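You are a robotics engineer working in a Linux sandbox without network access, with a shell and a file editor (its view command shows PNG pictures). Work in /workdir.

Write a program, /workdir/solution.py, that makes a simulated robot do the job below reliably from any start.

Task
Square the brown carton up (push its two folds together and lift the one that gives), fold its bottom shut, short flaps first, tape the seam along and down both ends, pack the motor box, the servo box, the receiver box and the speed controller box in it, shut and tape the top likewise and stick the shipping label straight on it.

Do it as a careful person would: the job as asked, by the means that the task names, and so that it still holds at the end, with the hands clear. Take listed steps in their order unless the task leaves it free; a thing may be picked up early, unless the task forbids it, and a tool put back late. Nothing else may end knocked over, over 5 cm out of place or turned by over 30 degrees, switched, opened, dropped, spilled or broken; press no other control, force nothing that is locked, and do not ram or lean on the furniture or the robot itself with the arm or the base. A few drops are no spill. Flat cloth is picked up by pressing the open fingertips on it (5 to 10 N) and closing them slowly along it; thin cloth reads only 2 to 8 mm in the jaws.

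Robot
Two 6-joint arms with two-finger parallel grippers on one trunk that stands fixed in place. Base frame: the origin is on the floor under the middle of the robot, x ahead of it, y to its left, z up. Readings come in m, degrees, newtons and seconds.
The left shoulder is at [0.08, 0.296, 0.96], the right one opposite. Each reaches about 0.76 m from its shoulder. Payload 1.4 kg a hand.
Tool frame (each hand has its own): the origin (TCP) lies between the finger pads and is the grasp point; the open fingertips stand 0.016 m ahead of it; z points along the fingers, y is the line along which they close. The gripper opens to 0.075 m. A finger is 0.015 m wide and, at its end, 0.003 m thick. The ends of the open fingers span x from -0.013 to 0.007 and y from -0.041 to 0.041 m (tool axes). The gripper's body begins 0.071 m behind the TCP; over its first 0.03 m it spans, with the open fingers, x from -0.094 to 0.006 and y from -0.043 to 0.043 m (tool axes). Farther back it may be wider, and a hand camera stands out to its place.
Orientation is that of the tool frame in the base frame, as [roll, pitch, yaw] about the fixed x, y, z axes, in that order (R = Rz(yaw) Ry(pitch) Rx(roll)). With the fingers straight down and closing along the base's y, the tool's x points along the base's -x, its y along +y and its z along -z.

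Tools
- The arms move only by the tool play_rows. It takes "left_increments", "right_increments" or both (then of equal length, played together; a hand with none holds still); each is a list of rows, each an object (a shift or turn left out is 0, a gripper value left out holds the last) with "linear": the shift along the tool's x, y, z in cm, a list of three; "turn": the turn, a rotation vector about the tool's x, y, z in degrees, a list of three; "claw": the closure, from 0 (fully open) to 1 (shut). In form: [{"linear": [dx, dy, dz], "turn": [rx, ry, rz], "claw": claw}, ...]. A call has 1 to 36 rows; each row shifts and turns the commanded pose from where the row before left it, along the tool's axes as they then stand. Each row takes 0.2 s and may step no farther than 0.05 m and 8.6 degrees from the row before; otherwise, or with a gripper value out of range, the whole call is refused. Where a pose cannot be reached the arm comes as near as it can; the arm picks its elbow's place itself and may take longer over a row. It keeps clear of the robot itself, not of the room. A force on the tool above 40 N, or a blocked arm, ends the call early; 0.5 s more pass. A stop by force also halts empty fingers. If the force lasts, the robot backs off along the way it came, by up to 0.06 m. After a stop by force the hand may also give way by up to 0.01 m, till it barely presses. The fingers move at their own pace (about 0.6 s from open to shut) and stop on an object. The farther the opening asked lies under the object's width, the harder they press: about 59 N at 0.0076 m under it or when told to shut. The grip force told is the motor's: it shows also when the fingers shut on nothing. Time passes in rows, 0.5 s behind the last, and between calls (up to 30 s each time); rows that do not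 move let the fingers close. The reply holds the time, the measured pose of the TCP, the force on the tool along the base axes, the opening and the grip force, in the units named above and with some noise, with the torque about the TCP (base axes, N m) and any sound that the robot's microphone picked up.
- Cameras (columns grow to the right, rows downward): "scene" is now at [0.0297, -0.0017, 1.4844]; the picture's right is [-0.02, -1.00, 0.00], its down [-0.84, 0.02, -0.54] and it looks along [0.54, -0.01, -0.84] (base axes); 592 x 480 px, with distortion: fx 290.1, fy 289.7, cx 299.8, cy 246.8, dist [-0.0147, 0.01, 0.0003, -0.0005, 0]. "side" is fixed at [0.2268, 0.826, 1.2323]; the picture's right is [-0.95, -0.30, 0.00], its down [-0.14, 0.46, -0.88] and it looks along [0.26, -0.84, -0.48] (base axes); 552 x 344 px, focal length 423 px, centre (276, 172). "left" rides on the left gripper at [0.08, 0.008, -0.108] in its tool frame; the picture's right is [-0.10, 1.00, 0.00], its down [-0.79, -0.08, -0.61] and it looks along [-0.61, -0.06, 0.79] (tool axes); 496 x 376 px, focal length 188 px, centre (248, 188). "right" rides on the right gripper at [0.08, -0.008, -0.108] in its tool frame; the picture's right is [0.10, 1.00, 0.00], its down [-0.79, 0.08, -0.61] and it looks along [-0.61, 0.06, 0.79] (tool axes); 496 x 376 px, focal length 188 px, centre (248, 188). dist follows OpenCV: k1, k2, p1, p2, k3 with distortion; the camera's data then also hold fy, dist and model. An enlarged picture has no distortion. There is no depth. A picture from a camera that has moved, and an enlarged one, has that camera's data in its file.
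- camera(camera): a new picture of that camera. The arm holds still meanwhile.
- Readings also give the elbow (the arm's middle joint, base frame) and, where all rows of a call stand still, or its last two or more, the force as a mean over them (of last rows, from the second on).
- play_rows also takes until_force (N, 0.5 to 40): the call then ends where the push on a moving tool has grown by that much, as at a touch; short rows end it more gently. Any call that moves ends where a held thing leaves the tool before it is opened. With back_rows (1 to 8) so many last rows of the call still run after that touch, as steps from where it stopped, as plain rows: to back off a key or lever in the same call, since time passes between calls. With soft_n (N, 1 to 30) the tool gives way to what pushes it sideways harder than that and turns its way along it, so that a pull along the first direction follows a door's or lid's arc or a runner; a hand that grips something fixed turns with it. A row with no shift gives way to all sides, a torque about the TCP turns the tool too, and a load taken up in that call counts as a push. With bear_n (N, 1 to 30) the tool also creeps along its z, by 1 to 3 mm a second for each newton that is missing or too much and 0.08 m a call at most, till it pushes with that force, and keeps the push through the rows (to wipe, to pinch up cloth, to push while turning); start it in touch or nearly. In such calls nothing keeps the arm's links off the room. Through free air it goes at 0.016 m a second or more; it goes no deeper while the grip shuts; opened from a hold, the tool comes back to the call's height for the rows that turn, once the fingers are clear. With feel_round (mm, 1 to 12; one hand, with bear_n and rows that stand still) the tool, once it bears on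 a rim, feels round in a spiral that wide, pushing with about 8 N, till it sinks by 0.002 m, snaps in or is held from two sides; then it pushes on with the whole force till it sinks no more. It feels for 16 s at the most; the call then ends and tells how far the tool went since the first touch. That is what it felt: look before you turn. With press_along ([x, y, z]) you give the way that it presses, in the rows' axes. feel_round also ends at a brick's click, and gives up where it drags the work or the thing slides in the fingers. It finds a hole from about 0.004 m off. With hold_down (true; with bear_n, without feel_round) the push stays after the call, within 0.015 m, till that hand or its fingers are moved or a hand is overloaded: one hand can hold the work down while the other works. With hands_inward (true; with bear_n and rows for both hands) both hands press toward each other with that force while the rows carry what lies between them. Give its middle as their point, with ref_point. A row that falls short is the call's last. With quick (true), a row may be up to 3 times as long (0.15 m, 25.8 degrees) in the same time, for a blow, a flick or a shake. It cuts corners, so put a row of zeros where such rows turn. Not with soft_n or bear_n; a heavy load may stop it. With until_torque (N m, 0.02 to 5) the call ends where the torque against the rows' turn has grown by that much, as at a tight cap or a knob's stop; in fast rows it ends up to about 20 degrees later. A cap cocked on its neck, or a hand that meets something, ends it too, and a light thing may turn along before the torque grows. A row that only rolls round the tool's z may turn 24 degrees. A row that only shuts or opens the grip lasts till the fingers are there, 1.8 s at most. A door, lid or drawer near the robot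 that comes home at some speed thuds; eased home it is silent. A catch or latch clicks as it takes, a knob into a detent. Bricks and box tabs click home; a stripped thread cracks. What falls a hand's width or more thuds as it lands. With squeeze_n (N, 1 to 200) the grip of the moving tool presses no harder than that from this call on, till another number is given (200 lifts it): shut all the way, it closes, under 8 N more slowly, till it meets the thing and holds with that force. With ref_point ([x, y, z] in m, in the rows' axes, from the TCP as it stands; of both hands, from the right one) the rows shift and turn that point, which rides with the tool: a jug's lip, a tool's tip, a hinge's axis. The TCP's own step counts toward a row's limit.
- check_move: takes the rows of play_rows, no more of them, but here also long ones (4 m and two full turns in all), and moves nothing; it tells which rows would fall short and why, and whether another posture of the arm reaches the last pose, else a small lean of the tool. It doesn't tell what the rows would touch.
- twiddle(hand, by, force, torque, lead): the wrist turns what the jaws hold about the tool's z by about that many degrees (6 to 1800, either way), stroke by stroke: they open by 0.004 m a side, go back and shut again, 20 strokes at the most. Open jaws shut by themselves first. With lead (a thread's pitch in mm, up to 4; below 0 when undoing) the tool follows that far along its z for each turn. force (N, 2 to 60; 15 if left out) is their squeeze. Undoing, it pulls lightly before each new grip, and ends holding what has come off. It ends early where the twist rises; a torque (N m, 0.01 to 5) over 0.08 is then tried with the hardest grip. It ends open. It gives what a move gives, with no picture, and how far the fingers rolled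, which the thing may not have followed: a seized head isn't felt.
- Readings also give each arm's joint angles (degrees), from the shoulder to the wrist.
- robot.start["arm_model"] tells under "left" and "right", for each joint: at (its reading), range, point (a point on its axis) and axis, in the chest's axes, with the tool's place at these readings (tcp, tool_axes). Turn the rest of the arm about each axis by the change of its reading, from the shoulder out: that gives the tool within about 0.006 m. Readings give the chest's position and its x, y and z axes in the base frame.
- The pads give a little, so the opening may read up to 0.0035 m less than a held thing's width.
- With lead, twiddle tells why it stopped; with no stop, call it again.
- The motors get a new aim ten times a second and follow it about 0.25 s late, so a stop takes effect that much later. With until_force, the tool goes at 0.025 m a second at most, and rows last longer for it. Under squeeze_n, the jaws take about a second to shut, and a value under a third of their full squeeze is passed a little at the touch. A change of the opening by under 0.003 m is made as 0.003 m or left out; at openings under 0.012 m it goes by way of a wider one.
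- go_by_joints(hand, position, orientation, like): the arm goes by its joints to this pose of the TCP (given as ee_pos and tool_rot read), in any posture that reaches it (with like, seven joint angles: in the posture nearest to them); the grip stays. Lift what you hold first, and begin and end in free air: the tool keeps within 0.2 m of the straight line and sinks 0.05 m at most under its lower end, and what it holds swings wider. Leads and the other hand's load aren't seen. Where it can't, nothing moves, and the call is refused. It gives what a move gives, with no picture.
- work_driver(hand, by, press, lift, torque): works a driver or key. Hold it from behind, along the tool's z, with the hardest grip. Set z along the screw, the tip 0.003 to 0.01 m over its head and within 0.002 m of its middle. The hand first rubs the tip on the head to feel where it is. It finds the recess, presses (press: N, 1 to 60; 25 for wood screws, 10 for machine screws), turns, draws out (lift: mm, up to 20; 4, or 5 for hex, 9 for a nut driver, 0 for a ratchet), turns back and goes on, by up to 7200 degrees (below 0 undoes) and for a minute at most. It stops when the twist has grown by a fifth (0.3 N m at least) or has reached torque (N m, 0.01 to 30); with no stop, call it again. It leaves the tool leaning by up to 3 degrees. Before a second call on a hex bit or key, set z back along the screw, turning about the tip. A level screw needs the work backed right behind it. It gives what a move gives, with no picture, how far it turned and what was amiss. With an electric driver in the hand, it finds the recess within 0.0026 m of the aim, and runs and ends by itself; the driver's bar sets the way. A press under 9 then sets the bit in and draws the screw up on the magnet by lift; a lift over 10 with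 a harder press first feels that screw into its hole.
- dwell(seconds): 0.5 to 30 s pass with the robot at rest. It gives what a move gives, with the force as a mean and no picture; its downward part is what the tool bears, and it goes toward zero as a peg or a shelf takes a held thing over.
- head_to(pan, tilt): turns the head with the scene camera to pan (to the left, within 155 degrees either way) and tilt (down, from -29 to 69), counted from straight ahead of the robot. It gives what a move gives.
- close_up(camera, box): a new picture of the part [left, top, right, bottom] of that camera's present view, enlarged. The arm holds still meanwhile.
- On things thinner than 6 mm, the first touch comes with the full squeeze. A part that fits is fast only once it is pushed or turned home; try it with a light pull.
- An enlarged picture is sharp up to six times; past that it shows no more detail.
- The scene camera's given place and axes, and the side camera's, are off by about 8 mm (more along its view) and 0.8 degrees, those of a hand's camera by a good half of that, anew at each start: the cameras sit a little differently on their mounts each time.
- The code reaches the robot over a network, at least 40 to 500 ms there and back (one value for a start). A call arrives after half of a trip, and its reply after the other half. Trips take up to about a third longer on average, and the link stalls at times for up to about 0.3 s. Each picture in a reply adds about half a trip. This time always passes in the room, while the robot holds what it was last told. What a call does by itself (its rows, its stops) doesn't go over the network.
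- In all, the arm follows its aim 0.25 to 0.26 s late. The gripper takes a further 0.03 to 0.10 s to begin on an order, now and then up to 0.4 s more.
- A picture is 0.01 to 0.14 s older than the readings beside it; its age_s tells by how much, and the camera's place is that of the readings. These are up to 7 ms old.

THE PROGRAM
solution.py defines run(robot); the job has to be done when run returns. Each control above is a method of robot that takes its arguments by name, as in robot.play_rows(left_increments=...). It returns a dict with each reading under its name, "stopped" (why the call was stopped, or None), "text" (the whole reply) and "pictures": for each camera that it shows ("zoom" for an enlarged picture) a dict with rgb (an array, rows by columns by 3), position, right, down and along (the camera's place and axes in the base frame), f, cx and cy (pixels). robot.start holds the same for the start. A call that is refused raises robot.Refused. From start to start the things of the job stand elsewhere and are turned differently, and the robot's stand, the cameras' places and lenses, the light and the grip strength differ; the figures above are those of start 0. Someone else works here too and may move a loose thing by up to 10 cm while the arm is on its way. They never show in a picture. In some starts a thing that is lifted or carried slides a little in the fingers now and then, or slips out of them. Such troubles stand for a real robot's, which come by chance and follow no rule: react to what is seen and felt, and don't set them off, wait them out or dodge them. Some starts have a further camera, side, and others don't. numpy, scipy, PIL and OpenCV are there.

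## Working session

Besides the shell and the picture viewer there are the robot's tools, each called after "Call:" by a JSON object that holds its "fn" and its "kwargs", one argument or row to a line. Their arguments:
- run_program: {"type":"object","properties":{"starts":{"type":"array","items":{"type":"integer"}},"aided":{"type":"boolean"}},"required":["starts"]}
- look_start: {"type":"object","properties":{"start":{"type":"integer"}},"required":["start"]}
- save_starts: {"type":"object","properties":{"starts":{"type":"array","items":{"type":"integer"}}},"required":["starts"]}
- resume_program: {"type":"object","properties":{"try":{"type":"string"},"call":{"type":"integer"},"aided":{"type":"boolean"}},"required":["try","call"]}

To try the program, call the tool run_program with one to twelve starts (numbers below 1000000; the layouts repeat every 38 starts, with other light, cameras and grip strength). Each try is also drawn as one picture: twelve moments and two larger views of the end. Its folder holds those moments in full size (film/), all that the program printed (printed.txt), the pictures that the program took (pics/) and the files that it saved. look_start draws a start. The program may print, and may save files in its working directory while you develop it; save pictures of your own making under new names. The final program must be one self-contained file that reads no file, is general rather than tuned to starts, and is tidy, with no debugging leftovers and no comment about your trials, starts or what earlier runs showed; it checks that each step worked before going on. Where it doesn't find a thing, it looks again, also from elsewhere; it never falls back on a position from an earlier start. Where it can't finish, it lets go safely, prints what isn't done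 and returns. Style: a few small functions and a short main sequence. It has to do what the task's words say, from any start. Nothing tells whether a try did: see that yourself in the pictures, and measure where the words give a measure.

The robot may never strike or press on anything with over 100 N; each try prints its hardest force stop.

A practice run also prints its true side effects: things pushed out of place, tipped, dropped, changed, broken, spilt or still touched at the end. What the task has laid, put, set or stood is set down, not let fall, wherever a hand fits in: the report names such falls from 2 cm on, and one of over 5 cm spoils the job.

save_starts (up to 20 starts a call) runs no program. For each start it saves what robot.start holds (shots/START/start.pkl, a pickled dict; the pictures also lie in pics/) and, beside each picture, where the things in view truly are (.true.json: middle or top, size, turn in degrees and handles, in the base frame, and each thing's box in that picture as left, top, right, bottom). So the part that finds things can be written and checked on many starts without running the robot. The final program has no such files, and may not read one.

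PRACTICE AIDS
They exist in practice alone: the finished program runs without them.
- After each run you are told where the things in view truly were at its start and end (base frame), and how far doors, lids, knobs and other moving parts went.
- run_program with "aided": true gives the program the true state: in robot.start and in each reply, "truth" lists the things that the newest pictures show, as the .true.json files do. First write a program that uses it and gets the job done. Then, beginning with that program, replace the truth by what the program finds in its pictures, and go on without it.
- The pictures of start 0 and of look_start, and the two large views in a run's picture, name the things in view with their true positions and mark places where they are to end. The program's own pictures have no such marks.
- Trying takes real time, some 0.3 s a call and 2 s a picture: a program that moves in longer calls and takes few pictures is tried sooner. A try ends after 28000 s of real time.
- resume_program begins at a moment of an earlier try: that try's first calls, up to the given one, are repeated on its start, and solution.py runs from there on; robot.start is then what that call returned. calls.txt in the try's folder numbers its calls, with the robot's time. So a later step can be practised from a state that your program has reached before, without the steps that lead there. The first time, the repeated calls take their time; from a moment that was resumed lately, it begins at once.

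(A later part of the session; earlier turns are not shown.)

```bash
cd /workdir && cat src/tape.py
```

```text
# the grip for taping, with the hand's camera toward the roll
TAPING = rot(Y, -10) @ rot(Z, 180)


def gun_grip(gun, grip=TAPING):
    """The hand's pose on the gun's handle, in a grip given as its turn against the gun."""
    roller, axes = gun
    return roller + axes @ vec(-0.21, 0.033, -0.004), axes @ grip @ DOWN


def in_hand(points, grip=TAPING):
    """Points of the gun in the axes of the hand that holds it."""
    p, R = gun_grip((np.zeros(3), LEVEL), grip)
    return (points - p) @ R


def gun_ease(rig, guns, grip):
    return rig.ease("left", [up(gun_grip(gun, grip), height) for gun in guns for height in (0.01, 0.1)], 0.06, ["tape gun", "right", "table"])


def moving_grip(rig, *guns):
    """The grip with the most room at all these places of the gun."""
    return max([rot(Y, -lean) for lean in range(0, 51, 5)] + [TAPING], key=lambda grip: min(gun_ease(rig, guns, grip), 0.03))


def gun_balls(grip=TAPING):
    return np.column_stack([in_hand(GUN_BALLS[:, :3], grip), GUN_BALLS[:, 3]])


def take_gun(rig, grip):
    park(rig, ["left"])
    gun = find(rig, "tape gun")
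    rig.travel("left", up(gun_grip(gun, grip), 0.07), opening=0.06)
    gun = spot_handle(rig.picture("left"), gun)
    if gun is None:
        raise Trouble("the tape gun has been moved")
    rig.home, pose = rig.home or gun, gun_grip(gun, grip)
    pick_up(rig, "left", "tape gun", pose, gun_balls(grip), 0.021)
    rig.weight["left"] = 4.0, in_hand(vec(-0.125, 0.04, 0), grip)
    must(rig, {"left": [up(pose, 0.1)]}, step=0.02)


def put_gun(rig, gun, grip):
    set_down(rig, "left", gun_grip(gun, grip))
    note(rig, "tape gun", gun)


def gun_rests(rig, home):
    """Places for the gun at which the hand can take it either way round, the handiest first."""
    front, _, left = rig.edges
    others = rig.things["feeder"] + rig.things["card"] + [(vec(*rig.station, TABLE), LEVEL, vec(0.3, 0.2, 0.1))]
    others += [block for name in BOXES for block in rig.things.get(name, ())]
    for spot, turn in itertools.product(table_spots(rig, vec(0.36, 0.42), 0.05), (0, -10, 10)):
        axes = rot(Z, heading(spot - vec(0.06, 0.3, 0)) + 85 + turn)
        gun = spot + 0.029 * Z - axes @ vec(-0.21, 0.033, 0), axes
        hub = gun[0] + axes @ HUB_PLACE
        if hub[0] > front + 0.065 and hub[1] < left - 0.09 and clearance(np.column_stack([gun[0] + GUN_BALLS[:, :3] @ axes.T, GUN_BALLS[:, 3]]), others) > 0.015:
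            if gun_ease(rig, [gun], TAPING) > 0.02 and gun_ease(rig, [gun, home], moving_grip(rig, gun, home)) > 0.004:
                yield gun


def move_gun(rig, goal, slack):
    def there():
        park(rig)
        roller, axes = find(rig, "tape gun")
        return np.linalg.norm(roller - goal[0] + (axes - goal[1]) @ HUB_PLACE) < slack and np.linalg.norm(turn_of(axes.T @ goal[1])) < 10

    def act():
        grip = moving_grip(rig, rig.seen["tape gun"], goal)
        take_gun(rig, grip)
        put_gun(rig, goal, grip)
    persist(rig, there, act, "the tape gun does not come to its place")


def ready_gun(rig):
    """Lays the gun across, so that the hand can take it in the turned grip."""
    park(rig)
    rig.rest = next(gun_rests(rig, find(rig, "tape gun")), None)
    if rig.rest is None:
        raise Trouble("there is no room to turn the tape gun")
    move_gun(rig, rig.rest, 0.03)


def return_gun(rig):
    move_gun(rig, rig.home, 0.03)


def holding(rig, height, down=0.0, back=0.0, dip=0.0):
    """The right hand's aim with its open fingers on both long flaps, near the far end. dip: how far the left finger is turned down."""
    top, s, n = stance(rig, HINGE[rig.roll] + 0.007)
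    lean = rot(Z, -122) @ s
    R = frame(-Z * cosd(70) - lean * sind(70), x=lean) @ rot(Z, -dip)
    return loaded("right", at(top + 0.058 * s - 0.008 * n + height * Z, R), -down * Z - back * s)


def hold_flaps(rig):
    """Presses the long flaps shut, the left one first, lest a fingertip get under it."""
    rig.travel("right", holding(rig, 0.085, dip=12), opening=OPEN)
    expect_flaps(rig, 0, 90)
    must(rig, {"right": [holding(rig, 0.06, dip=12), holding(rig, 0.03, 4, dip=12), holding(rig, 0.012, 7, dip=10), holding(rig, 0.003, 10), holding(rig, 0, 15, 2)]}, step=0.02)
    follow_carton(rig, 0.03)


def roller_at(rig, along, height, tilt, ahead=0.0, down=0.0):
    """The left hand's aim for the gun's roller at a place by the seam, pushing ahead and down."""
    top, s, n = stance(rig, HINGE[rig.roll] + 0.002)
    nose = -Z * cosd(tilt) - s * sind(tilt)
    gun = top + along * s + height * Z, np.column_stack([nose, np.cross(nose, n), -n])
    return loaded("left", gun_grip(gun), ahead * s - down * Z, in_hand(np.zeros(3)))


def taping_room(rig, place, yaw):
    """The least room that the carton, the arms and the gun would have while taping at a place."""
    trial, fixed, rooms = copy.copy(rig), FIXED + rig.things["feeder"] + rig.things["card"], []
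    for trial.roll in HINGE:
        trial.carton = np.r_[place, yaw, 90, np.zeros(8)]
        points = (-0.15, -0.02, -8), (-0.14, -0.04, -8), (-0.118, 0.022, -8), (0.135, -0.008, 55), (0.118, -0.06, 55), (0.16, -0.06, 35)
        left = np.array([joints_for("left", *roller_at(trial, *point)) for point in points])
        right = np.array([joints_for("right", *pose) for pose in (holding(trial, 0), holding(trial, 0.085), long_tip(trial, "right", 0, 0.07, 0.038))])
        balls, (middle, s, n) = arm_balls("left", left, 0.02, gun_balls()), stance(trial, TABLE + 0.05)
        rooms += [clearance(balls, fixed).min(), clearance(balls[:3], [], arm_balls("right", right, OPEN)[0]).min() - 0.015, 2 * leeway(left), 2 * leeway(right),
                  clearance(np.r_[middle, 0.12][None], fixed)]
    return min(rooms)


def choose_station(rig):
    """Settles where the carton stands while it is shut and taped, and the heading of its seam."""
    near = rolling_place(rig)[0]
    trials = [(vec(x, y), yaw) for x in np.arange(near, max(near, 0.44) + 0.011, 0.01) for y in np.arange(0, 0.11, 0.02) for yaw in range(24, 46, 3)]
    rig.station, rig.seam = max(trials, key=lambda trial: taping_room(rig, *trial))


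def roller_place(rig):
    """Where the roller is: along the seam, across it and over it."""
    (p, R), (top, s, n) = rig.pose("left"), stance(rig, HINGE[rig.roll] + 0.002)
    return (p + R @ in_hand(np.zeros(3)) - top) @ np.column_stack([s, n, Z])


def roll_tape(rig, shift, *legs):
    """Leads the roller along legs of way points, shifted along and across the seam, and steers it back onto the seam after each."""
    _, s, n = stance(rig)
    for leg in legs:
        rig.move({"left": [(p + shift[0] * s + shift[1] * n, R) for p, R in [roller_at(rig, *point) for point in leg]]}, step=0.009, turn=5)
        shift[1] -= np.clip(0.7 * roller_place(rig)[1], -0.008, 0.008)


def clamp(rig, back, height, ahead=0.0, down=0.0):
    """The right hand's aim with one finger on the taped seam and the other behind the near end wall."""
    top, s, n = stance(rig, HINGE[rig.roll] + 0.002)
    R = frame(s * sind(30) - Z * cosd(30), x=n)
    point = TIP + 0.039 * np.sign(R[:, 1] @ s) * Y
    return loaded("right", at(top - (0.0464 + back) * s + height * Z, R, point), ahead * s - down * Z, point)


def start_strip(rig, shift):
    """Rolls the tape up the near end and onto the held flaps, and takes the holding hand away. Tells whether it has taken."""
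    rig.travel("left", roller_at(rig, -0.15, -0.02, -8))
    rig.heard = ""
    roll_tape(rig, shift, [(-0.14, -0.04, -8)], [(-0.116, -0.04, -8, 5)])
    shift[0] = np.clip(roller_place(rig)[0] + 0.12, -0.01, 0.025)
    roll_tape(rig, shift, [(-0.12, -0.04, -8, 4.5), (-0.12, -0.002, -8, 4.5), (-0.12, 0.012, -8, 4), (-0.114, 0.024, -8, 2), (-0.092, 0.024, -6)])
    for height in (0.034, 0.044):
        if roller_place(rig)[0] < shift[0] - 0.106:
            roll_tape(rig, shift, [(-0.088, height, -6)])
    roll_tape(rig, shift, [(-0.088, 0.012, -6, 0, 2)])
    if roller_place(rig)[0] < shift[0] - 0.104:
        return False
    roll_tape(rig, shift, [(-0.085, 0.012, -6, 0, 8)], [(-0.063, 0.012, -2, 0, 8)])
    p, R = rig.pose("right")
    must(rig, {"right": [(p + 0.035 * Z, R), (p + 0.06 * Z + 0.12 * stance(rig)[2], R)]})
    return "rip" in rig.heard and "snap" not in rig.heard


def finish_strip(rig, shift):
    """Rolls the tape along the seam and down the far end, where the blade cuts it as the gun is tilted."""
    roll_tape(rig, shift, [(-0.005, 0.012, 8, 0, 8)], [(0.055, 0.012, 25, 0, 8)])
    follow_carton(rig, 0.03)
    rig.travel("right", clamp(rig, 0.02, 0.03))
    rig.move({"right": [clamp(rig, 0.01, 0.005), clamp(rig, 0, 0, 0, 10)]}, step=0.01)
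    roll_tape(rig, shift, [(0.075, 0.012, 40, 0, 5), (0.085, 0.012, 52, 0, 2)])
    level = roller_place(rig)[2]
    for along in np.arange(0.112, 0.16, 0.006):
        roll_tape(rig, shift, [(along, level - 0.024, 55)])
        if roller_place(rig)[2] < level - 0.014:
            break
    shift[0] = roller_place(rig)[0] - 0.12
    rig.move({"right": [clamp(rig, 0, 0, 4, 10)]})
    roll_tape(rig, shift, [(0.12, -0.022, 55), (0.12, -0.03, 55, -3)], [(0.12, -0.061, 55, -5)])
    for tilt in (45, 35, 28, 21):
        if "snap" not in rig.heard:
            roll_tape(rig, shift, [(0.12, -0.061, tilt, -5)])
    roll_tape(rig, shift, [(0.125, -0.06, 38), (0.145, -0.055, 38)])
    rig.move({"right": [clamp(rig, 0, 0, 0, 5), clamp(rig, 0.01, 0.03), clamp(rig, 0.03, 0.06)]})


def run_tape(rig):
    fold_long_flaps(rig)
    take_gun(rig, TAPING)
    if follow_carton(rig, 0.11) > 0.012:
        raise Trouble("the carton has been moved")
    hold_flaps(rig)
    shift = np.zeros(2)
    if start_strip(rig, shift):
        finish_strip(rig, shift)
    else:
        rig.move({"left": [up(rig.pose("left"), 0.03), roller_at(rig, -0.15, 0.04, -8)]}, step=0.02)
        rig.move({"right": [up(rig.pose("right"), 0.07)]})
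        expect_flaps(rig, 0, 55)
    park(rig, ["right"])
    put_gun(rig, rig.rest, TAPING)


def taped(rig):
    """Whether the seam and the near end below it are of a fuller colour than the card beside them."""
    find_carton(rig)
    top, s, n = stance(rig, HINGE[rig.roll] + 0.002)
    pic = rig.picture("scene", top, 0.2)
    line = np.array([top + along * s for along in np.linspace(-0.095, 0.095, 12)] + [top - 0.109 * s - depth * Z for depth in (0.012, 0.022)])

    def fullness(side):
        u, v = project(pic, line + side * n).astype(int).T
        return colours(pic["rgb"])[1][v, u]
    bare = np.minimum(fullness(-0.055), fullness(0.055))
    return (np.minimum(fullness(-0.005), fullness(0.005)) > bare + 0.12).sum() >= len(line) - 1


def tape_seam(rig):
    persist(rig, lambda: taped(rig), lambda: run_tape(rig), "the tape does not hold", 3)


def turn_upright(rig):
    roll_to(rig, 180, rolling_place(rig) + (0.03, 0))
    roll_to(rig, 270, packing_place(rig))
    move_carton(rig, packing_place(rig), 90)


def packing_place(rig):
    return vec(max(0.38, rig.edges[0] + 0.065), 0.0)


def slot_grip(name):
    """The lean and the offset with which a box is held for its place in the carton."""
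    _, where, along = SLOTS[name]
    return 6 + 150 * (where + along), along, 0


def slot_way(rig, name, shift=0.0):
    """The right hand's poses from over the carton down to a box's place in it."""
    floor, s, n = stance(rig, TABLE + 0.0075)
    (lane, where, _), (lean, along, _), half = SLOTS[name], slot_grip(name), rig.seen[name][2]
    poses = []
    for height, out, extra in ((0.19, 1, 18 - lean), (0.12, 1, (18 - lean) / 4), (0.075, 1, 0), (0.048, 0.15, 0), (0.004, 0, 0)):
        axes = rot(Z, rig.carton[2]) @ rot(X, -9 if lane > 0 else 7 * (1 - out)) @ rot(Y, -extra)
        middle = floor + (half[2] + height) * Z + (lane + out * (0.008 - 0.75 * lane)) * n + (where + shift - out * (where + along - 0.015) * (out == 1 or where > 0)) * s
        poses.append(box_grip((middle, axes, half), lean, along))
    return poses


def in_carton(rig, name):
    """Whether the right hand's camera sees a box of this colour in the carton."""
    floor, s, n = stance(rig, TABLE + 0.02)
    rig.travel("right", slot_way(rig, name)[0])
    pic = rig.picture("right", floor, 0.16)
    inside = covered(pic, project(pic, floor + CUBE * (0.103, 0.073, 0.015) @ np.array([s, n, Z])))
    return (coloured(pic, *BOXES[name][1]) & inside).sum() * pixel_size(pic, floor) ** 2 > 0.0006


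def pack_box(rig, name):
    def grip(block):
        return best_grip(rig, "right", name, block, [slot_grip(name)])
    flap_angles(rig, 2, -90, 30)
    for _ in range(2):
        if not grip(find(rig, name)):
            shift_box(rig, name, [("right", vec(0.36, -0.34), grip)])
            park(rig)
    if not grip(rig.seen[name]):
        raise Trouble("the %s cannot be taken" % name)
    take_box(rig, "right", name, *grip(rig.seen[name]))
    way = slot_way(rig, name)
    rig.travel("right", way[0])
    must(rig, {"right": way[1:-1]}, step=0.015)
    for shift in (0, -0.008, 0.008):
        over, place = slot_way(rig, name, shift)[-2:]
        rig.move({"right": [over]})
        rig.move({"right": [place]}, step=0.01, until_force=14)
        if rig.pose("right")[0][2] < place[0][2] + 0.008:
            break
    release(rig, "right", 0.011)
    rig.move({"right": way[-2::-1]}, step=0.025)


def pack(rig):
    for name in SLOTS:
        persist(rig, lambda: in_carton(rig, name), lambda: pack_box(rig, name), "the %s does not get into the carton" % name)
```

```bash
cd /workdir && cat src/label.py src/steps.py src/harness.py tools/common.py tools/mv.py
```

```text
def label_grip(label, swing, bend, back=0.0, height=0.0):
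    """The left hand's pose with one fingertip over and one under the label's near end, which it bends up."""
    middle, axes = label
    return at(middle + axes @ vec(-0.044 - back, 0, height), axes @ rot(Y, bend) @ rot(Z, swing) @ frame(X, y=Z))


def label_place(rig):
    top, s, n = stance(rig, HINGE[270] + 0.002)
    return top - 0.012 * s - 0.026 * n, rot(Z, rig.carton[2])


def least_bend(rig, label, swing):
    """The least bend of the label with which the hand has room at the feeder."""
    for bend in range(10, 46, 5):
        if rig.ease("left", [label_grip(label, swing, bend, *step) for step in ((-0.005, 0), (0.03, 0), (0.02, 0.09))], 0.024, ["right", "feeder"]) > 0.008:
            return bend
    return 50


def take_label(rig):
    """Pinches the label's end where it stands out over the feeder and peels it off. Tells the fingers' swing."""
    park(rig)
    label = find(rig, "label")
    swing = min(range(-15, -41, -5), key=lambda swing: least_bend(rig, label, swing) + abs(swing + 25) / 2)
    rig.travel("left", label_grip(label, swing, least_bend(rig, label, swing), 0.02, 0.09), opening=0.024)
    near = spot_label(rig.picture("left", label[0], 0.12))
    if near is None or np.linalg.norm(near[0] - label[0]) > 0.03:
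        raise Trouble("the label has been moved")
    grip = functools.partial(label_grip, note(rig, "label", near), swing, least_bend(rig, near, swing))
    must(rig, {"left": [grip(0.025, 0.03), grip(0.025)]}, step=0.02)
    rig.settle({"left": grip(0.025)})
    must(rig, {"left": [(rig.aim("left")[0] + 0.025 * near[1][:, 0], rig.aim("left")[1])]}, step=0.01)
    rig.grip("left", 0)
    must(rig, {"left": [grip(0, 0.01), grip(0.01, 0.03), grip(0.02, 0.09)]}, step=0.008)
    rig.load["left"] = np.array([(*(TIP + rot(Y, swing) @ vec(side, -0.15 * far, far)), 0.02) for side in (-0.025, 0.025) for far in (0.03, 0.06, 0.09)])
    return swing


def rubbing(rig, along, across, height=0.0, force=0.0):
    """The right hand's aim with its shut fingertips at a place on the label."""
    (middle, axes), lean = label_place(rig), rot(Z, rig.carton[2] - 118) @ X
    return loaded("right", at(middle + axes @ vec(along, across, 0.003 + height), frame(-Z * cosd(42) - lean * sind(42), x=lean)), -force * Z)


def stick_label(rig):
    """Lays the label down, far end first, presses that end on, lets go of the other and rubs it all down."""
    swing = take_label(rig)

    def grip(back, height):
        return label_grip(label_place(rig), swing, 33, back, height)
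    for _ in range(3):
        rig.travel("left", grip(-0.025, 0.09))
        if follow_carton(rig, 0.11) < 0.012:
            break
    rig.settle({"left": grip(-0.025, 0.09)})
    must(rig, {"left": [grip(-0.025, 0.065), grip(-0.015, 0.045), grip(-0.006, 0.025), grip(0, 0.007)]}, step=0.008)
    rig.load["left"] = ()
    rig.travel("right", rubbing(rig, 0.035, 0, 0.04), opening=0)
    must(rig, {"right": [rubbing(rig, 0.035, 0, 0.005), rubbing(rig, 0.035, 0, 0, 6)]}, step=0.01)
    rig.grip("left", 0.012)
    must(rig, {"left": [grip(0.026, 0.01), grip(0.03, 0.07)]}, step=0.008)
    park(rig, ["left"])
    strokes = (-0.046, 0), (-0.046, 0.024), (0.046, 0.024), (0.046, -0.024), (-0.046, -0.024)
    must(rig, {"right": [rubbing(rig, *spot, 0, 6) for spot in strokes] + [rubbing(rig, *strokes[-1], 0.05)]}, step=0.012)


def labelled(rig):
    find_carton(rig)
    top = stance(rig, HINGE[270] + 0.002)[0]
    label = spot_label(rig.picture("scene", top, 0.16), top[2])
    return label is not None and np.linalg.norm(label[0] - top) < 0.07


def label_carton(rig):
    move_carton(rig, rig.station, rig.seam, 0.025, 8)
    persist(rig, lambda: labelled(rig), lambda: stick_label(rig), "the label is not on the carton", 3)


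STEPS=[calibrate, clear_table, lay_straight, square_up, stand_up, fold_short_flaps, ready_gun, fold_long_flaps, tape_seam, turn_upright, spread_short_flaps, pack, fold_short_flaps, fold_long_flaps, tape_seam, return_gun, label_carton]


# ---------------- development only ----------------
import pickle, glob, traceback, time, os
np.set_printoptions(precision=4, suppress=True, linewidth=200, legacy='1.25')
class H: calls = 0; album = []; truth = {}; fresh = {}; tag = ''; logs = {}; verbose = False; staged = 0; moves = []
class Spy:
    def __init__(s, robot): s.robot, s.start, s.Refused = robot, robot.start, robot.Refused
    def __getattr__(s, name):
        def call(**kw):
            H.calls += 1
            r = getattr(s.robot, name)(**kw)
            if r.get('pictures'):
                H.fresh = {t['name']: t for t in r.get('truth') or []}; H.truth.update(H.fresh)
            elif 'clock' in r:
                H.clock = r['clock']
                extra = [l[:130] for l in r['text'].split('\n') if l and not l.startswith(('left_', 'right_', 'chest', 'head', 'clock', 'left joints', 'right joints', 'stops so far', 'hardest press'))]
                if extra: print('   #%d' % H.calls, H.tag, *extra)
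            return r
        return call
def say(*a): print('   #%d' % H.calls, *[np.round(x, 4) if isinstance(x, (float, np.ndarray)) else x for x in a])
_picture = Rig.picture
def picture(rig, camera, place=None, half=None):
    pic = _picture(rig, camera, place, half)
    H.album.append(dict(tag=H.tag, call=H.calls, camera=camera, truth=H.fresh, pic=dict(pic, rgb=cv2.imencode('.jpg', pic['rgb'][..., ::-1], [1, 97])[1], shown=cv2.imencode('.png', pic['shown'])[1])))
    return pic
Rig.picture = picture
def spy_on(name, report):
    f = globals()[name]
    def g(*a, **k):
        r = f(*a, **k); report(r, *a, **k); return r
    globals()[name] = g
def r_note(r, rig, name, found):
    t = H.truth.get({'tape gun': 'red tape gun', 'label': 'shipping label'}.get(name, name))
    p = found[0] - (found[1] @ vec(0.1415, -0.0505, 0) if name == 'tape gun' else 0)
    if H.verbose or t and np.linalg.norm(p - t['centre']) > 0.005 and H.tag != 'calibrate':
        say('note', name, p, t and (1000 * (p - t['centre'])).round(), t and round(wrap(heading(found[1][:, 0]) - t['yaw'] - 90 * (name == 'label'), 180)))
spy_on('note', r_note)
spy_on('adjust', lambda r, rig, s, t: H.logs.update(sightings=[(h, q, dict(p, rgb=None, shown=None), g, u) for h, q, p, g, u in s], touches=t, error=rig.error, mount=rig.mount))
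def true_carton(shear):
    T = {n[13:]: t for n, t in H.fresh.items() if n.startswith('brown carton')}
    if '' not in T: return None
    th = ([T[k]['now'] for k in ('left wall', 'right wall') if k in T] + [180 - T[k]['now'] for k in ('back wall',) if k in T] + [np.nan])[0]
    return T[''], th, [T.get('%s %s flap' % (w, e), {}).get('now', np.nan) for e in ('bottom', 'top') for w in ('front', 'back', 'right', 'left')]
def ints(v): return ' '.join('?' if np.isnan(a) else '%d' % round(a) for a in v)
def r_fit(r, rig, reach, turn, free=(), rolls=None):
    x, roll, share = r; t = true_carton(x[3]); H.album[-1].update(expect=rig.carton.copy(), roll=rig.roll, fit=x, true=t, args=(reach, turn, free, rolls))
    if not H.verbose and H.tag in ('lay_straight',) and share > 0.08: return
    if reach == 0.11 and share > 0.05 and np.linalg.norm(x[:2] - rig.carton[:2]) < 0.008 and not H.verbose: return
    err = t and carton_panels(x, roll)[0, 0] - t[0]['centre']
    say('carton' if reach != 0.11 else 'stays?', 'r%d' % roll, ints(x[:4] * (1000, 1000, 1, 1)), '|', ints(x[[k for k, _ in free if k > 3]]), 's%.2f' % share,
        *(['err', ints(np.r_[1000 * err, wrap(x[2] - t[0]['yaw'], 180), x[3] - t[1]])] + (['flaps', ints(t[2])] if np.isfinite(t[2]).any() else []) if t else []))
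_move = Rig.move
def move(rig, ways, **k):
    if H.staged and len(ways) == 2 and H.calls < globals().get('UNTIL', 9999) or H.staged == 2:
        for i in range(max(map(len, ways.values()))):
            ok = _move(rig, {h: [w[min(i, len(w) - 1)]] for h, w in ways.items()}, **k)
            say(i, *[x for h in ways for x in (h[0], ints(1000 * rig.tip(h) - (0, 0, 720)), 'F', ints(rig.force(h)))])
            if not ok: break
    else: ok = _move(rig, ways, **k)
    H.moves.append((H.calls, H.tag, {h: (ways[h][-1], rig.pose(h), rig.force(h), rig.gap(h)) for h in ways}))
    return ok
Rig.move = move
spy_on('fit_carton', r_fit)
def snapshot(rig, k):
    pickle.dump(dict(step=k, calls=H.calls, rig={a: b for a, b in rig.__dict__.items() if a not in ('robot', 'reply', 'view')}, view=dict(rig.view, rgb=np.zeros(rig.view['rgb'].shape, bool)), truth=H.truth), open('snap%02d.pkl' % k, 'wb'))
def run(robot):
    spy = Spy(robot); first = 0
    if 'RESUME' in globals() and robot.start.get('clock', 9) > 5:
        if 'left_ee_pos' not in robot.start: robot.start.update(spy.dwell(seconds=0.5))
        snap = pickle.load(open(glob.glob('/workdir/runs/%03d_start%d/snap%02d.pkl' % RESUME)[0], 'rb'))
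        rig = Rig(spy); rig.__dict__.update(snap['rig']); rig.view = snap['view']; first = snap['step']; H.calls += snap['calls']; H.truth = snap['truth']
        if rig.station is None and first > 1: choose_station(rig)
    else: rig = Rig(spy)
    try:
        for k, step in list(enumerate(STEPS))[first:globals().get('LAST', 99)]:
            H.tag = step.__name__; t0 = time.process_time(); step(rig); snapshot(rig, k + 1)
            print('== %d %s done: call %d, clock %d, cpu %d' % (k + 1, H.tag, H.calls, H.clock, time.process_time() - t0))
    except Exception:
        print('FAILED in', H.tag, 'call', H.calls, ' | '.join(l.strip() for l in traceback.format_exc().split('\n')[-12:] if 'line' in l or 'Trouble' in l or 'Error' in l or 'Refused' in l).replace('File "/workdir/solution.py", ', ''))
    pickle.dump((H.album, dict(H.logs, moves=H.moves)), open('album.pkl', 'wb'))
def r_handle(r, pic, gun):
    t = H.truth.get('red tape gun'); G = t and rot(Z, t['yaw'])
    say('handle', r and ints(1000 * (r[0] - gun[0] + (r[1] - gun[1]) @ GUN_BLOCKS[1][0])), r and t and ('err', ints(1000 * (r[0] + r[1] @ GUN_BLOCKS[1][0] - t['centre'] - G @ (GUN_BLOCKS[1][0] + (0.1415, -0.0505, 0))) @ G), round(wrap(heading(r[1][:, 0]) - t['yaw']), 1)))
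spy_on('spot_handle', r_handle)
def r_roll(r, rig, shift, *legs):
    if H.verbose or globals().get('ROLLS'):
        (p, R), (top, s, n) = rig.pose('left'), stance(rig, HINGE[rig.roll] + 0.002); q = p + R @ in_hand(np.zeros(3)) - top; G = R @ gun_grip((np.zeros(3), LEVEL))[1].T
        say('roller', legs[-1][-1], 'at', ints(1000 * vec(q @ s, q @ n, q[2])), 'al', round(np.degrees(np.arctan2(-G[:, 0] @ s, -G[2, 0]))), 'shift', ints(1000 * shift), 'gap', round(1000 * rig.gap('left')))
_roll = roll_tape
def roll_tape(rig, shift, *legs):
    for leg in legs: _roll(rig, shift, leg); r_roll(None, rig, shift, leg)
def peek(rig):
    rig.picture("scene", stance(rig, HINGE[rig.roll])[0], 0.2); t = true_carton(90); top, s, n = stance(rig)
    if t: say('peek', ints(1000 * (vec(*t[0]['centre']) - carton_panels(rig.carton, rig.roll)[0, 0]) @ np.column_stack([s, n])), 'yaw', wrap(t[0]['yaw'] - rig.carton[2], 180).round(), 'flaps', ints(t[2]))
import sys,pickle,json,glob
sys.path.insert(0,'/workdir/tools')
exec(open('/workdir/src/base.py').read()); exec(open('/workdir/src/see.py').read())
from PIL import Image,ImageDraw
from montage import montage
from truth import truth
np.set_printoptions(precision=4,suppress=True,linewidth=200)
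def load(png):
    p=json.load(open(png[:-4]+'.json')); p={k:(np.array(v) if isinstance(v,list) else v) for k,v in p.items()}
    p['rgb']=np.array(Image.open(png).convert('RGB')); return p
def start(i): return pickle.load(open(f'/workdir/shots/{i}/start.pkl','rb'))
def ortho(pic,z=0.72,x0=0.1,x1=0.95,y0=-0.65,y1=0.8,res=0.003):
    xs=np.arange(x1,x0,-res); ys=np.arange(y1,y0,-res)
    G=np.stack(np.meshgrid(xs,ys,[z],indexing='ij'),-1).reshape(-1,3)
    uv=project(pic,G).reshape(len(xs),len(ys),2).astype(np.float32)-0.5
    return cv2.remap(pic['rgb'],uv[...,0],uv[...,1],cv2.INTER_CUBIC)
exec(open('/workdir/src/body.py').read())
def Rrpy(a): return Rotation.from_euler('xyz',a,degrees=True).as_matrix()
def draw_balls(im,pic,Bs,col=(0,255,0)):
    uv=project(pic,Bs[:,:3]); z=(Bs[:,:3]-pic['position'])@pic['along']
    for (u,v),r,zz in zip(uv,Bs[:,3],z):
        if zz>0.03: cv2.circle(im,(int(u),int(v)),int(r*pic['f']/zz),col,1,cv2.LINE_AA)

exec(open('/workdir/src/rig.py').read())
exec(open('/workdir/src/carton.py').read())
def draw(E,panels,scale=1):
    im=cv2.resize(E.pic['rgb'],None,fx=scale,fy=scale); P,_=E.samples(panels,0.004)
    for u,v in project(E.pic,P)*scale: cv2.circle(im,(int(u),int(v)),1,(0,255,0),-1)
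    return Image.fromarray(im)
exec(open('/workdir/src/look.py').read())
def album(run):
    A,L=pickle.load(open(glob.glob('/workdir/runs/%s*/album.pkl'%run)[0],'rb'))
    for a in A: a['pic']['rgb']=cv2.imdecode(a['pic']['rgb'],1)[...,::-1].copy(); a['pic']['shown']=cv2.imdecode(a['pic']['shown'],0)
    return A,L
def snap(run,k): return pickle.load(open(glob.glob('/workdir/runs/%s*/snap%02d.pkl'%(run,k))[0],'rb'))
np.set_printoptions(legacy='1.25')
import sys
exec(open('/workdir/tools/common.py').read())
A,L=album(sys.argv[1]); a,b=int(sys.argv[2]),int(sys.argv[3])
I=lambda v:' '.join('%d'%round(x) for x in v)
for c,tag,d in L['moves']:
    if a<=c<=b: print(c,*['%s aim %s got %s F %s g%d |'%(h[0],I(1000*(w[0]+w[1]@TIP)),I(1000*(p[0]+p[1]@TIP-w[0]-w[1]@TIP)),I(F),g*1000) for h,(w,p,F,g) in d.items()])
```

```bash
cd /workdir && for s in 0 9; do echo "#### $s"; cut -c1-220 runs/090_start$s/printed.txt; done; ls runs/090_start0; ls runs/090_start0/film | head -20
```

```text
#### 0
== 1 calibrate done: call 122, clock 205, cpu 28
   #125 note receiver box [ 0.6062 -0.1562  0.732 ] [-6. -1.  0.] -1
   #129 note receiver box [ 0.6061 -0.156   0.732 ] [-6. -1.  0.] -1
   #143 note motor box [ 0.332 -0.367  0.739] [ -74. -399.    0.] -17
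   #147 note receiver box [ 0.6061 -0.156   0.732 ] [-6. -1.  0.] -1
   #151 note receiver box [ 0.6061 -0.156   0.732 ] [-6. -1.  0.] -1
   #165 note servo box [ 0.422 -0.397  0.735] [ -12. -260.    0.] 88
   #169 note receiver box [ 0.6061 -0.156   0.732 ] [-6. -1.  0.] -1
== 2 clear_table done: call 170, clock 281, cpu 9
== 3 lay_straight done: call 185, clock 348, cpu 5
   #186 carton r0 365 76 94 2 |  s0.18 err -1 -3 0 0 ?
   #192 square_up stopped in row 8 (right hand): the force on the tool passed its limit at 42 N (the readings are from after the stop); the commande
once more, since a hand was stopped
   #198 carton r0 378 134 100 2 |  s0.18 err -2 -2 0 0 ?
   #204 square_up stopped in row 7 (right hand): the force on the tool passed its limit at 41 N (the readings are from after the stop); the commande
once more, since a hand was stopped
   #209 carton r0 379 215 103 4 |  s0.15 err -2 -2 0 -1 ? flaps 0 ? ? 0 ? ? ? ?
once more, since the right hand cannot reach [0.38 0.21 0.88]
   #218 carton r0 371 247 104 2 |  s0.06 err -9 30 0 0 ? flaps 0 ? ? 0 ? ? ? ?
   #219 carton r0 379 215 104 2 |  s0.17 err -2 -2 0 0 ? flaps 0 ? ? 0 ? ? ? ?
once more, since the right hand cannot reach [0.38 0.21 0.87]
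   #228 carton r0 372 244 104 2 |  s0.06 err -9 27 0 0 ? flaps 0 ? ? 0 ? ? ? ?
   #229 carton r0 379 215 104 2 |  s0.17 err -2 -2 0 0 ? flaps 0 ? ? 0 ? ? ? ?
once more, since the right hand cannot reach [0.38 0.21 0.87]
   #238 carton r0 372 245 104 2 |  s0.06 err -9 28 0 0 ? flaps 0 ? ? 0 ? ? ? ?
   #239 carton r0 379 215 104 2 |  s0.17 err -2 -2 0 0 ? flaps 0 ? ? 0 ? ? ? ?
FAILED in square_up call 239 File "solution.py", line 1799, in run | File "solution.py", line 1198, in square_up | File "solution.py", line 912, in persist | raise Trouble(what) | <run_path>.Trouble: the carton does not 
#### 9
== 1 calibrate done: call 125, clock 208, cpu 30
   #129 note speed controller box [0.6157 0.1303 0.734 ] [-4. -3.  0.] 0
   #133 note speed controller box [0.6142 0.1305 0.734 ] [-6. -3.  0.] 0
   #146 note motor box [ 0.366 -0.34   0.739] [ 41. -51.   0.] 45
   #151 note speed controller box [0.6149 0.1305 0.734 ] [-5. -3.  0.] 0
   #155 note speed controller box [0.6149 0.1305 0.734 ] [-5. -3.  0.] 0
   #168 note servo box [ 0.396 -0.415  0.735] [  39. -199.    0.] -48
   #177 note speed controller box [0.6142 0.1305 0.734 ] [-6. -3.  0.] 0
   #191 note receiver box [ 0.291 -0.4    0.732] [-223. -203.    0.] 47
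   #196 note speed controller box [0.6146 0.1304 0.734 ] [-5. -3.  0.] 0
   #200 note speed controller box [0.6149 0.1305 0.734 ] [-5. -3.  0.] 0
   #213 note speed controller box [ 0.456 -0.34   0.734] [-164. -473.    0.] -4
== 2 clear_table done: call 218, clock 347, cpu 18
== 3 lay_straight done: call 226, clock 377, cpu 3
   #227 carton r0 405 18 89 2 |  s0.18 err -1 -2 0 -1 ?
   #241 carton r0 406 65 89 2 |  s0.07 err 0 39 0 0 ?
   #242 carton r0 404 24 90 2 |  s0.17 err -2 -2 0 1 ?
   #256 carton r0 402 92 91 92 |  s0.13 err -1 1 0 0 ?
== 4 square_up done: call 256, clock 513, cpu 19
   #257 carton r0 402 91 91 92 |  s0.13 err -1 1 0 0 ?
   #265 carton r0 375 32 83 94 |  s0.13
   #274 carton r0 359 4 72 94 |  s0.11 err 0 -3 0 -1 ?
   #282 carton r0 429 -20 87 100 |  s0.06 err 32 -256 0 16 ? flaps ? -1 ? -1 ? ? ? ?
   #283 carton r0 430 4 87 80 |  s0.05 err 35 -206 0 16 ? flaps ? -1 ? -1 ? ? ? ?
FAILED in stand_up call 283 File "solution.py", line 1254, in stand_up | File "solution.py", line 1250, in roll_to | File "solution.py", line 912, in persist | raise Trouble(what) | <run_path>.Trouble: the carton does no
album.pkl
calls.txt
film
film.png
pics
printed.txt
snap01.pkl
snap02.pkl
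snap03.pkl
solution.py
00_0s.png
01_19s.png
02_46s.png
03_76s.png
04_109s.png
05_146s.png
06_185s.png
07_221s.png
08_273s.png
09_350s.png
10_418s.png
11_547s.png
```

View /workdir/runs/090_start0/film.png

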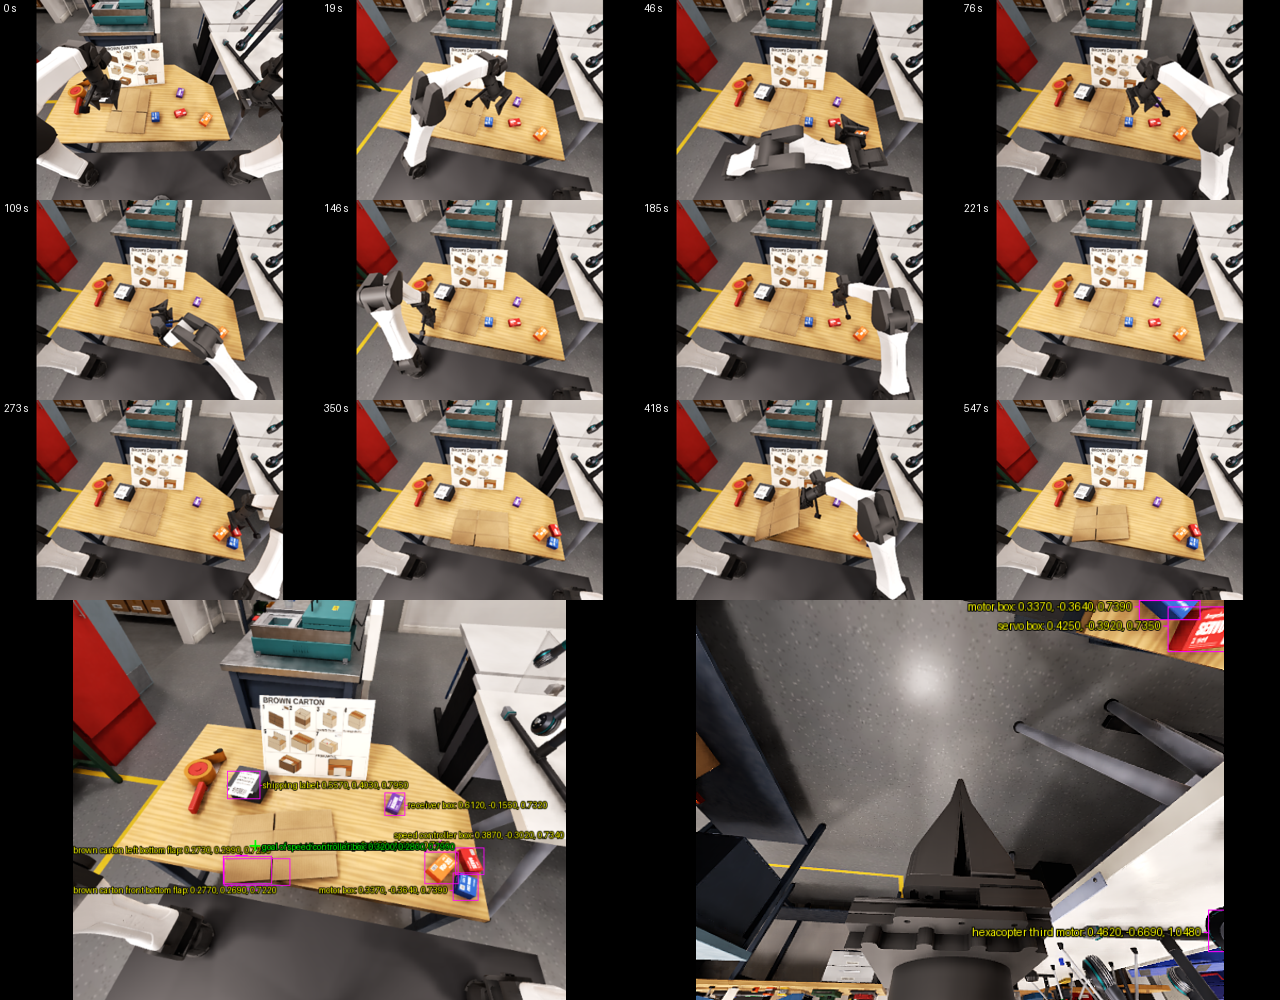

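```bash
cd /workdir && python3 tools/mv.py 090_start0 184 210; echo; python3 tools/mv.py 090_start9 226 283; for s in 15 22 32; do grep -n "== 3\|== 4\|== 5" -A3 runs/090_start$s/printed.txt | cut -c1-150; done
```

```text
184 r aim 82 -546 1004 got 2 0 0 F 1 -3 2 g0 |
187 r aim 378 -124 757 got 0 -1 0 F 0 0 2 g0 |
188 l aim 353 262 757 got 0 1 0 F 1 1 0 g0 |
190 l aim 353 262 718 got -1 0 2 F 2 2 3 g0 | r aim 378 -124 718 got 0 1 3 F -4 -3 6 g0 |
192 l aim 354 264 716 got -5 8 4 F 0 3 4 g0 | r aim 365 81 865 got 0 -19 41 F 0 -9 8 g0 |
193 l aim 348 296 751 got 1 4 -7 F 0 1 -4 g0 |
194 r aim 369 41 945 got -1 0 -12 F 3 2 -2 g0 |
195 l aim 82 546 1004 got 1 0 -3 F -1 1 -2 g0 |
196 r aim 82 -546 1004 got -8 7 11 F 0 4 -4 g0 |
197 r aim 82 -546 1004 got 1 1 -1 F 0 4 -2 g0 |
199 r aim 413 -63 757 got -1 0 -3 F -7 0 3 g0 |
200 l aim 346 318 757 got 0 0 -2 F 1 1 0 g0 |
202 l aim 346 318 718 got 0 -1 2 F -2 2 6 g0 | r aim 413 -63 718 got -2 1 2 F -7 0 6 g0 |
204 l aim 349 318 716 got -4 1 4 F 0 2 3 g0 | r aim 378 138 862 got 3 -24 46 F 1 -7 7 g0 |
205 l aim 341 344 751 got 0 5 -6 F 0 1 -4 g0 |
206 l aim 82 546 1004 got 1 0 -3 F 0 -3 -4 g0 |
207 r aim 82 -546 1004 got -8 7 10 F 2 0 -2 g0 |
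208 r aim 82 -546 1004 got 0 0 0 F -1 6 -4 g0 |
210 r aim 425 21 757 got 0 -1 -2 F -8 -3 3 g0 |

228 r aim 403 -182 757 got 1 1 2 F -3 1 3 g0 |
229 l aim 407 205 757 got 1 2 2 F -5 0 1 g0 |
231 l aim 407 205 718 got 0 1 2 F -2 0 3 g0 | r aim 403 -182 718 got 1 0 4 F -2 1 1 g0 |
233 l aim 409 207 715 got -2 -1 4 F -4 0 3 g0 | r aim 406 25 866 got -1 1 4 F 2 1 -1 g0 |
234 r aim 406 12 863 got -1 2 5 F -3 -2 1 g0 |
235 l aim 407 266 820 got 1 0 0 F -1 -1 -2 g0 |
236 l aim 82 546 1004 got -2 -1 -1 F -1 -4 -3 g0 |
237 r aim 406 103 806 got -2 0 4 F -4 -3 1 g0 |
239 r aim 405 -50 910 got -1 -1 1 F 1 0 -2 g0 |
240 r aim 82 -546 1004 got 1 -1 3 F 0 3 0 g0 |
243 r aim 402 -176 757 got -3 0 3 F -1 0 3 g0 |
244 l aim 406 211 757 got -1 1 3 F -5 -1 3 g0 |
246 l aim 406 211 718 got 1 1 2 F 1 0 3 g0 | r aim 402 -176 718 got -1 2 3 F -3 0 1 g0 |
248 l aim 409 213 715 got -2 0 5 F 2 2 3 g0 | r aim 406 31 863 got 0 2 8 F -7 -4 1 g0 |
249 r aim 406 18 861 got 0 6 10 F 3 2 3 g0 |
250 l aim 407 272 820 got 1 2 0 F 6 2 -2 g0 |
251 l aim 82 546 1004 got 0 3 0 F 1 1 -2 g0 |
252 r aim 406 109 805 got -3 9 23 F -4 -8 14 g0 |
254 r aim 404 -44 908 got -1 0 2 F 1 1 -1 g0 |
255 r aim 82 -546 1004 got 2 -1 5 F 1 -5 3 g0 |
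258 r aim 367 -52 834 got -2 -1 4 F -2 -1 3 g0 |
259 l aim 363 233 834 got 0 2 2 F 0 1 -1 g0 |
261 l aim 357 183 834 got 2 17 -15 F -1 9 0 g0 | r aim 368 5 837 got 2 -18 -13 F 6 -8 -3 g0 |
262 l aim 420 168 894 got 1 1 1 F 0 -1 -2 g0 | r aim 420 -108 894 got 2 0 2 F -4 0 -1 g0 |
263 l aim 82 546 1004 got 1 1 -1 F 0 -5 -3 g0 |
264 r aim 82 -546 1004 got 3 -2 1 F 1 -6 3 g0 |
266 r aim 322 -106 834 got -1 1 2 F 3 -1 0 g0 |
267 l aim 355 178 834 got -1 0 2 F 3 2 1 g0 |
269 l aim 341 129 833 got 5 14 -14 F 1 7 -2 g0 | r aim 333 -52 837 got -1 -11 -6 F -5 -8 0 g0 |
270 l aim 420 168 894 got 1 1 0 F 0 0 -2 g0 | r aim 420 -108 894 got 0 0 3 F 4 0 -1 g0 |
271 l aim 82 546 1004 got 5 -1 0 F 0 -1 -2 g0 |
272 r aim 82 -546 1004 got 4 -1 9 F -1 5 -3 g0 |
273 r aim 82 -546 1004 got -1 1 -1 F 0 -5 4 g0 |
275 r aim 280 -121 834 got -2 -1 -3 F 2 0 2 g0 |
276 l aim 367 151 834 got -1 2 1 F -5 -1 2 g0 |
278 l aim 338 104 831 got 12 14 -11 F 4 11 2 g0 | r aim 306 -70 840 got -13 -17 -27 F -1 -11 -4 g0 |
279 l aim 420 168 894 got 0 1 0 F -2 -1 1 g0 | r aim 420 -108 894 got -2 1 -5 F 3 1 -1 g0 |
280 l aim 82 546 1004 got -2 2 1 F 1 1 -1 g0 |
281 r aim 82 -546 1004 got 3 3 -4 F 0 -2 0 g0 |
5:== 3 lay_straight done: call 172, clock 312, cpu 0
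6-   #173 carton r0 368 51 86 2 |  s0.16 err -1 -1 0 0 ?
7-   #187 carton r0 366 101 87 88 |  s0.14 err -1 -3 0 0 ? flaps ? ? ? 0 ? ? ? ?
8:== 4 square_up done: call 187, clock 378, cpu 4
9-   #188 carton r0 366 102 87 88 |  s0.15 err -1 -3 0 0 ? flaps ? ? ? 0 ? ? ? ?
10-   #196 carton r90 413 30 94 86 |  s0.12 err 1 -1 1 1 ?
11-   #197 carton r90 413 30 94 86 |  s0.12 err 1 0 1 1 ?
12:== 5 stand_up done: call 197, clock 413, cpu 9
13-   #198 carton r90 413 30 94 86 | 0 0 s0.11 err 1 0 1 1 ?
14-   #209 carton r90 413 30 97 88 | 87 78 s0.16 err 1 0 1 0 ?
15-== 6 fold_short_flaps done: call 209, clock 482, cpu 11
6:== 3 lay_straight done: call 161, clock 332, cpu 3
7-   #162 carton r0 423 83 90 2 |  s0.15 err -2 0 0 1 ?
8-   #176 carton r0 419 135 90 86 |  s0.12
9:== 4 square_up done: call 176, clock 400, cpu 4
10-   #177 carton r0 419 132 89 88 |  s0.12
11-   #185 carton r90 408 29 96 84 |  s0.12 err 1 0 1 0 ?
12-   #186 carton r90 408 29 96 84 |  s0.12 err 1 0 1 0 ?
13:== 5 stand_up done: call 186, clock 438, cpu 9
14-   #187 carton r90 408 29 96 84 | 0 0 s0.11 err 1 0 1 0 ?
15-   #199 carton r90 408 30 101 88 | 90 90 s0.14 err 1 -1 1 0 ?
16-== 6 fold_short_flaps done: call 199, clock 509, cpu 11
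6:== 3 lay_straight done: call 141, clock 275, cpu 3
7-   #142 carton r0 434 62 91 4 |  s0.16 err -1 4 0 0 ?
8-   #156 carton r0 434 117 91 86 |  s0.13
9:== 4 square_up done: call 156, clock 342, cpu 5
10-   #157 carton r0 430 117 91 86 |  s0.14
11-   #165 carton r90 431 25 94 86 |  s0.09 err 5 2 1 0 ?
12-   #166 carton r90 431 25 94 86 |  s0.09 err 4 2 1 0 ?
13:== 5 stand_up done: call 166, clock 380, cpu 9
14-   #167 carton r90 431 25 94 86 | 0 0 s0.09 err 4 3 1 0 ?
15-   #179 carton r90 431 25 97 88 | 90 87 s0.15 err 3 3 1 -1 ?
16-== 6 fold_short_flaps done: call 179, clock 448, cpu 11
```

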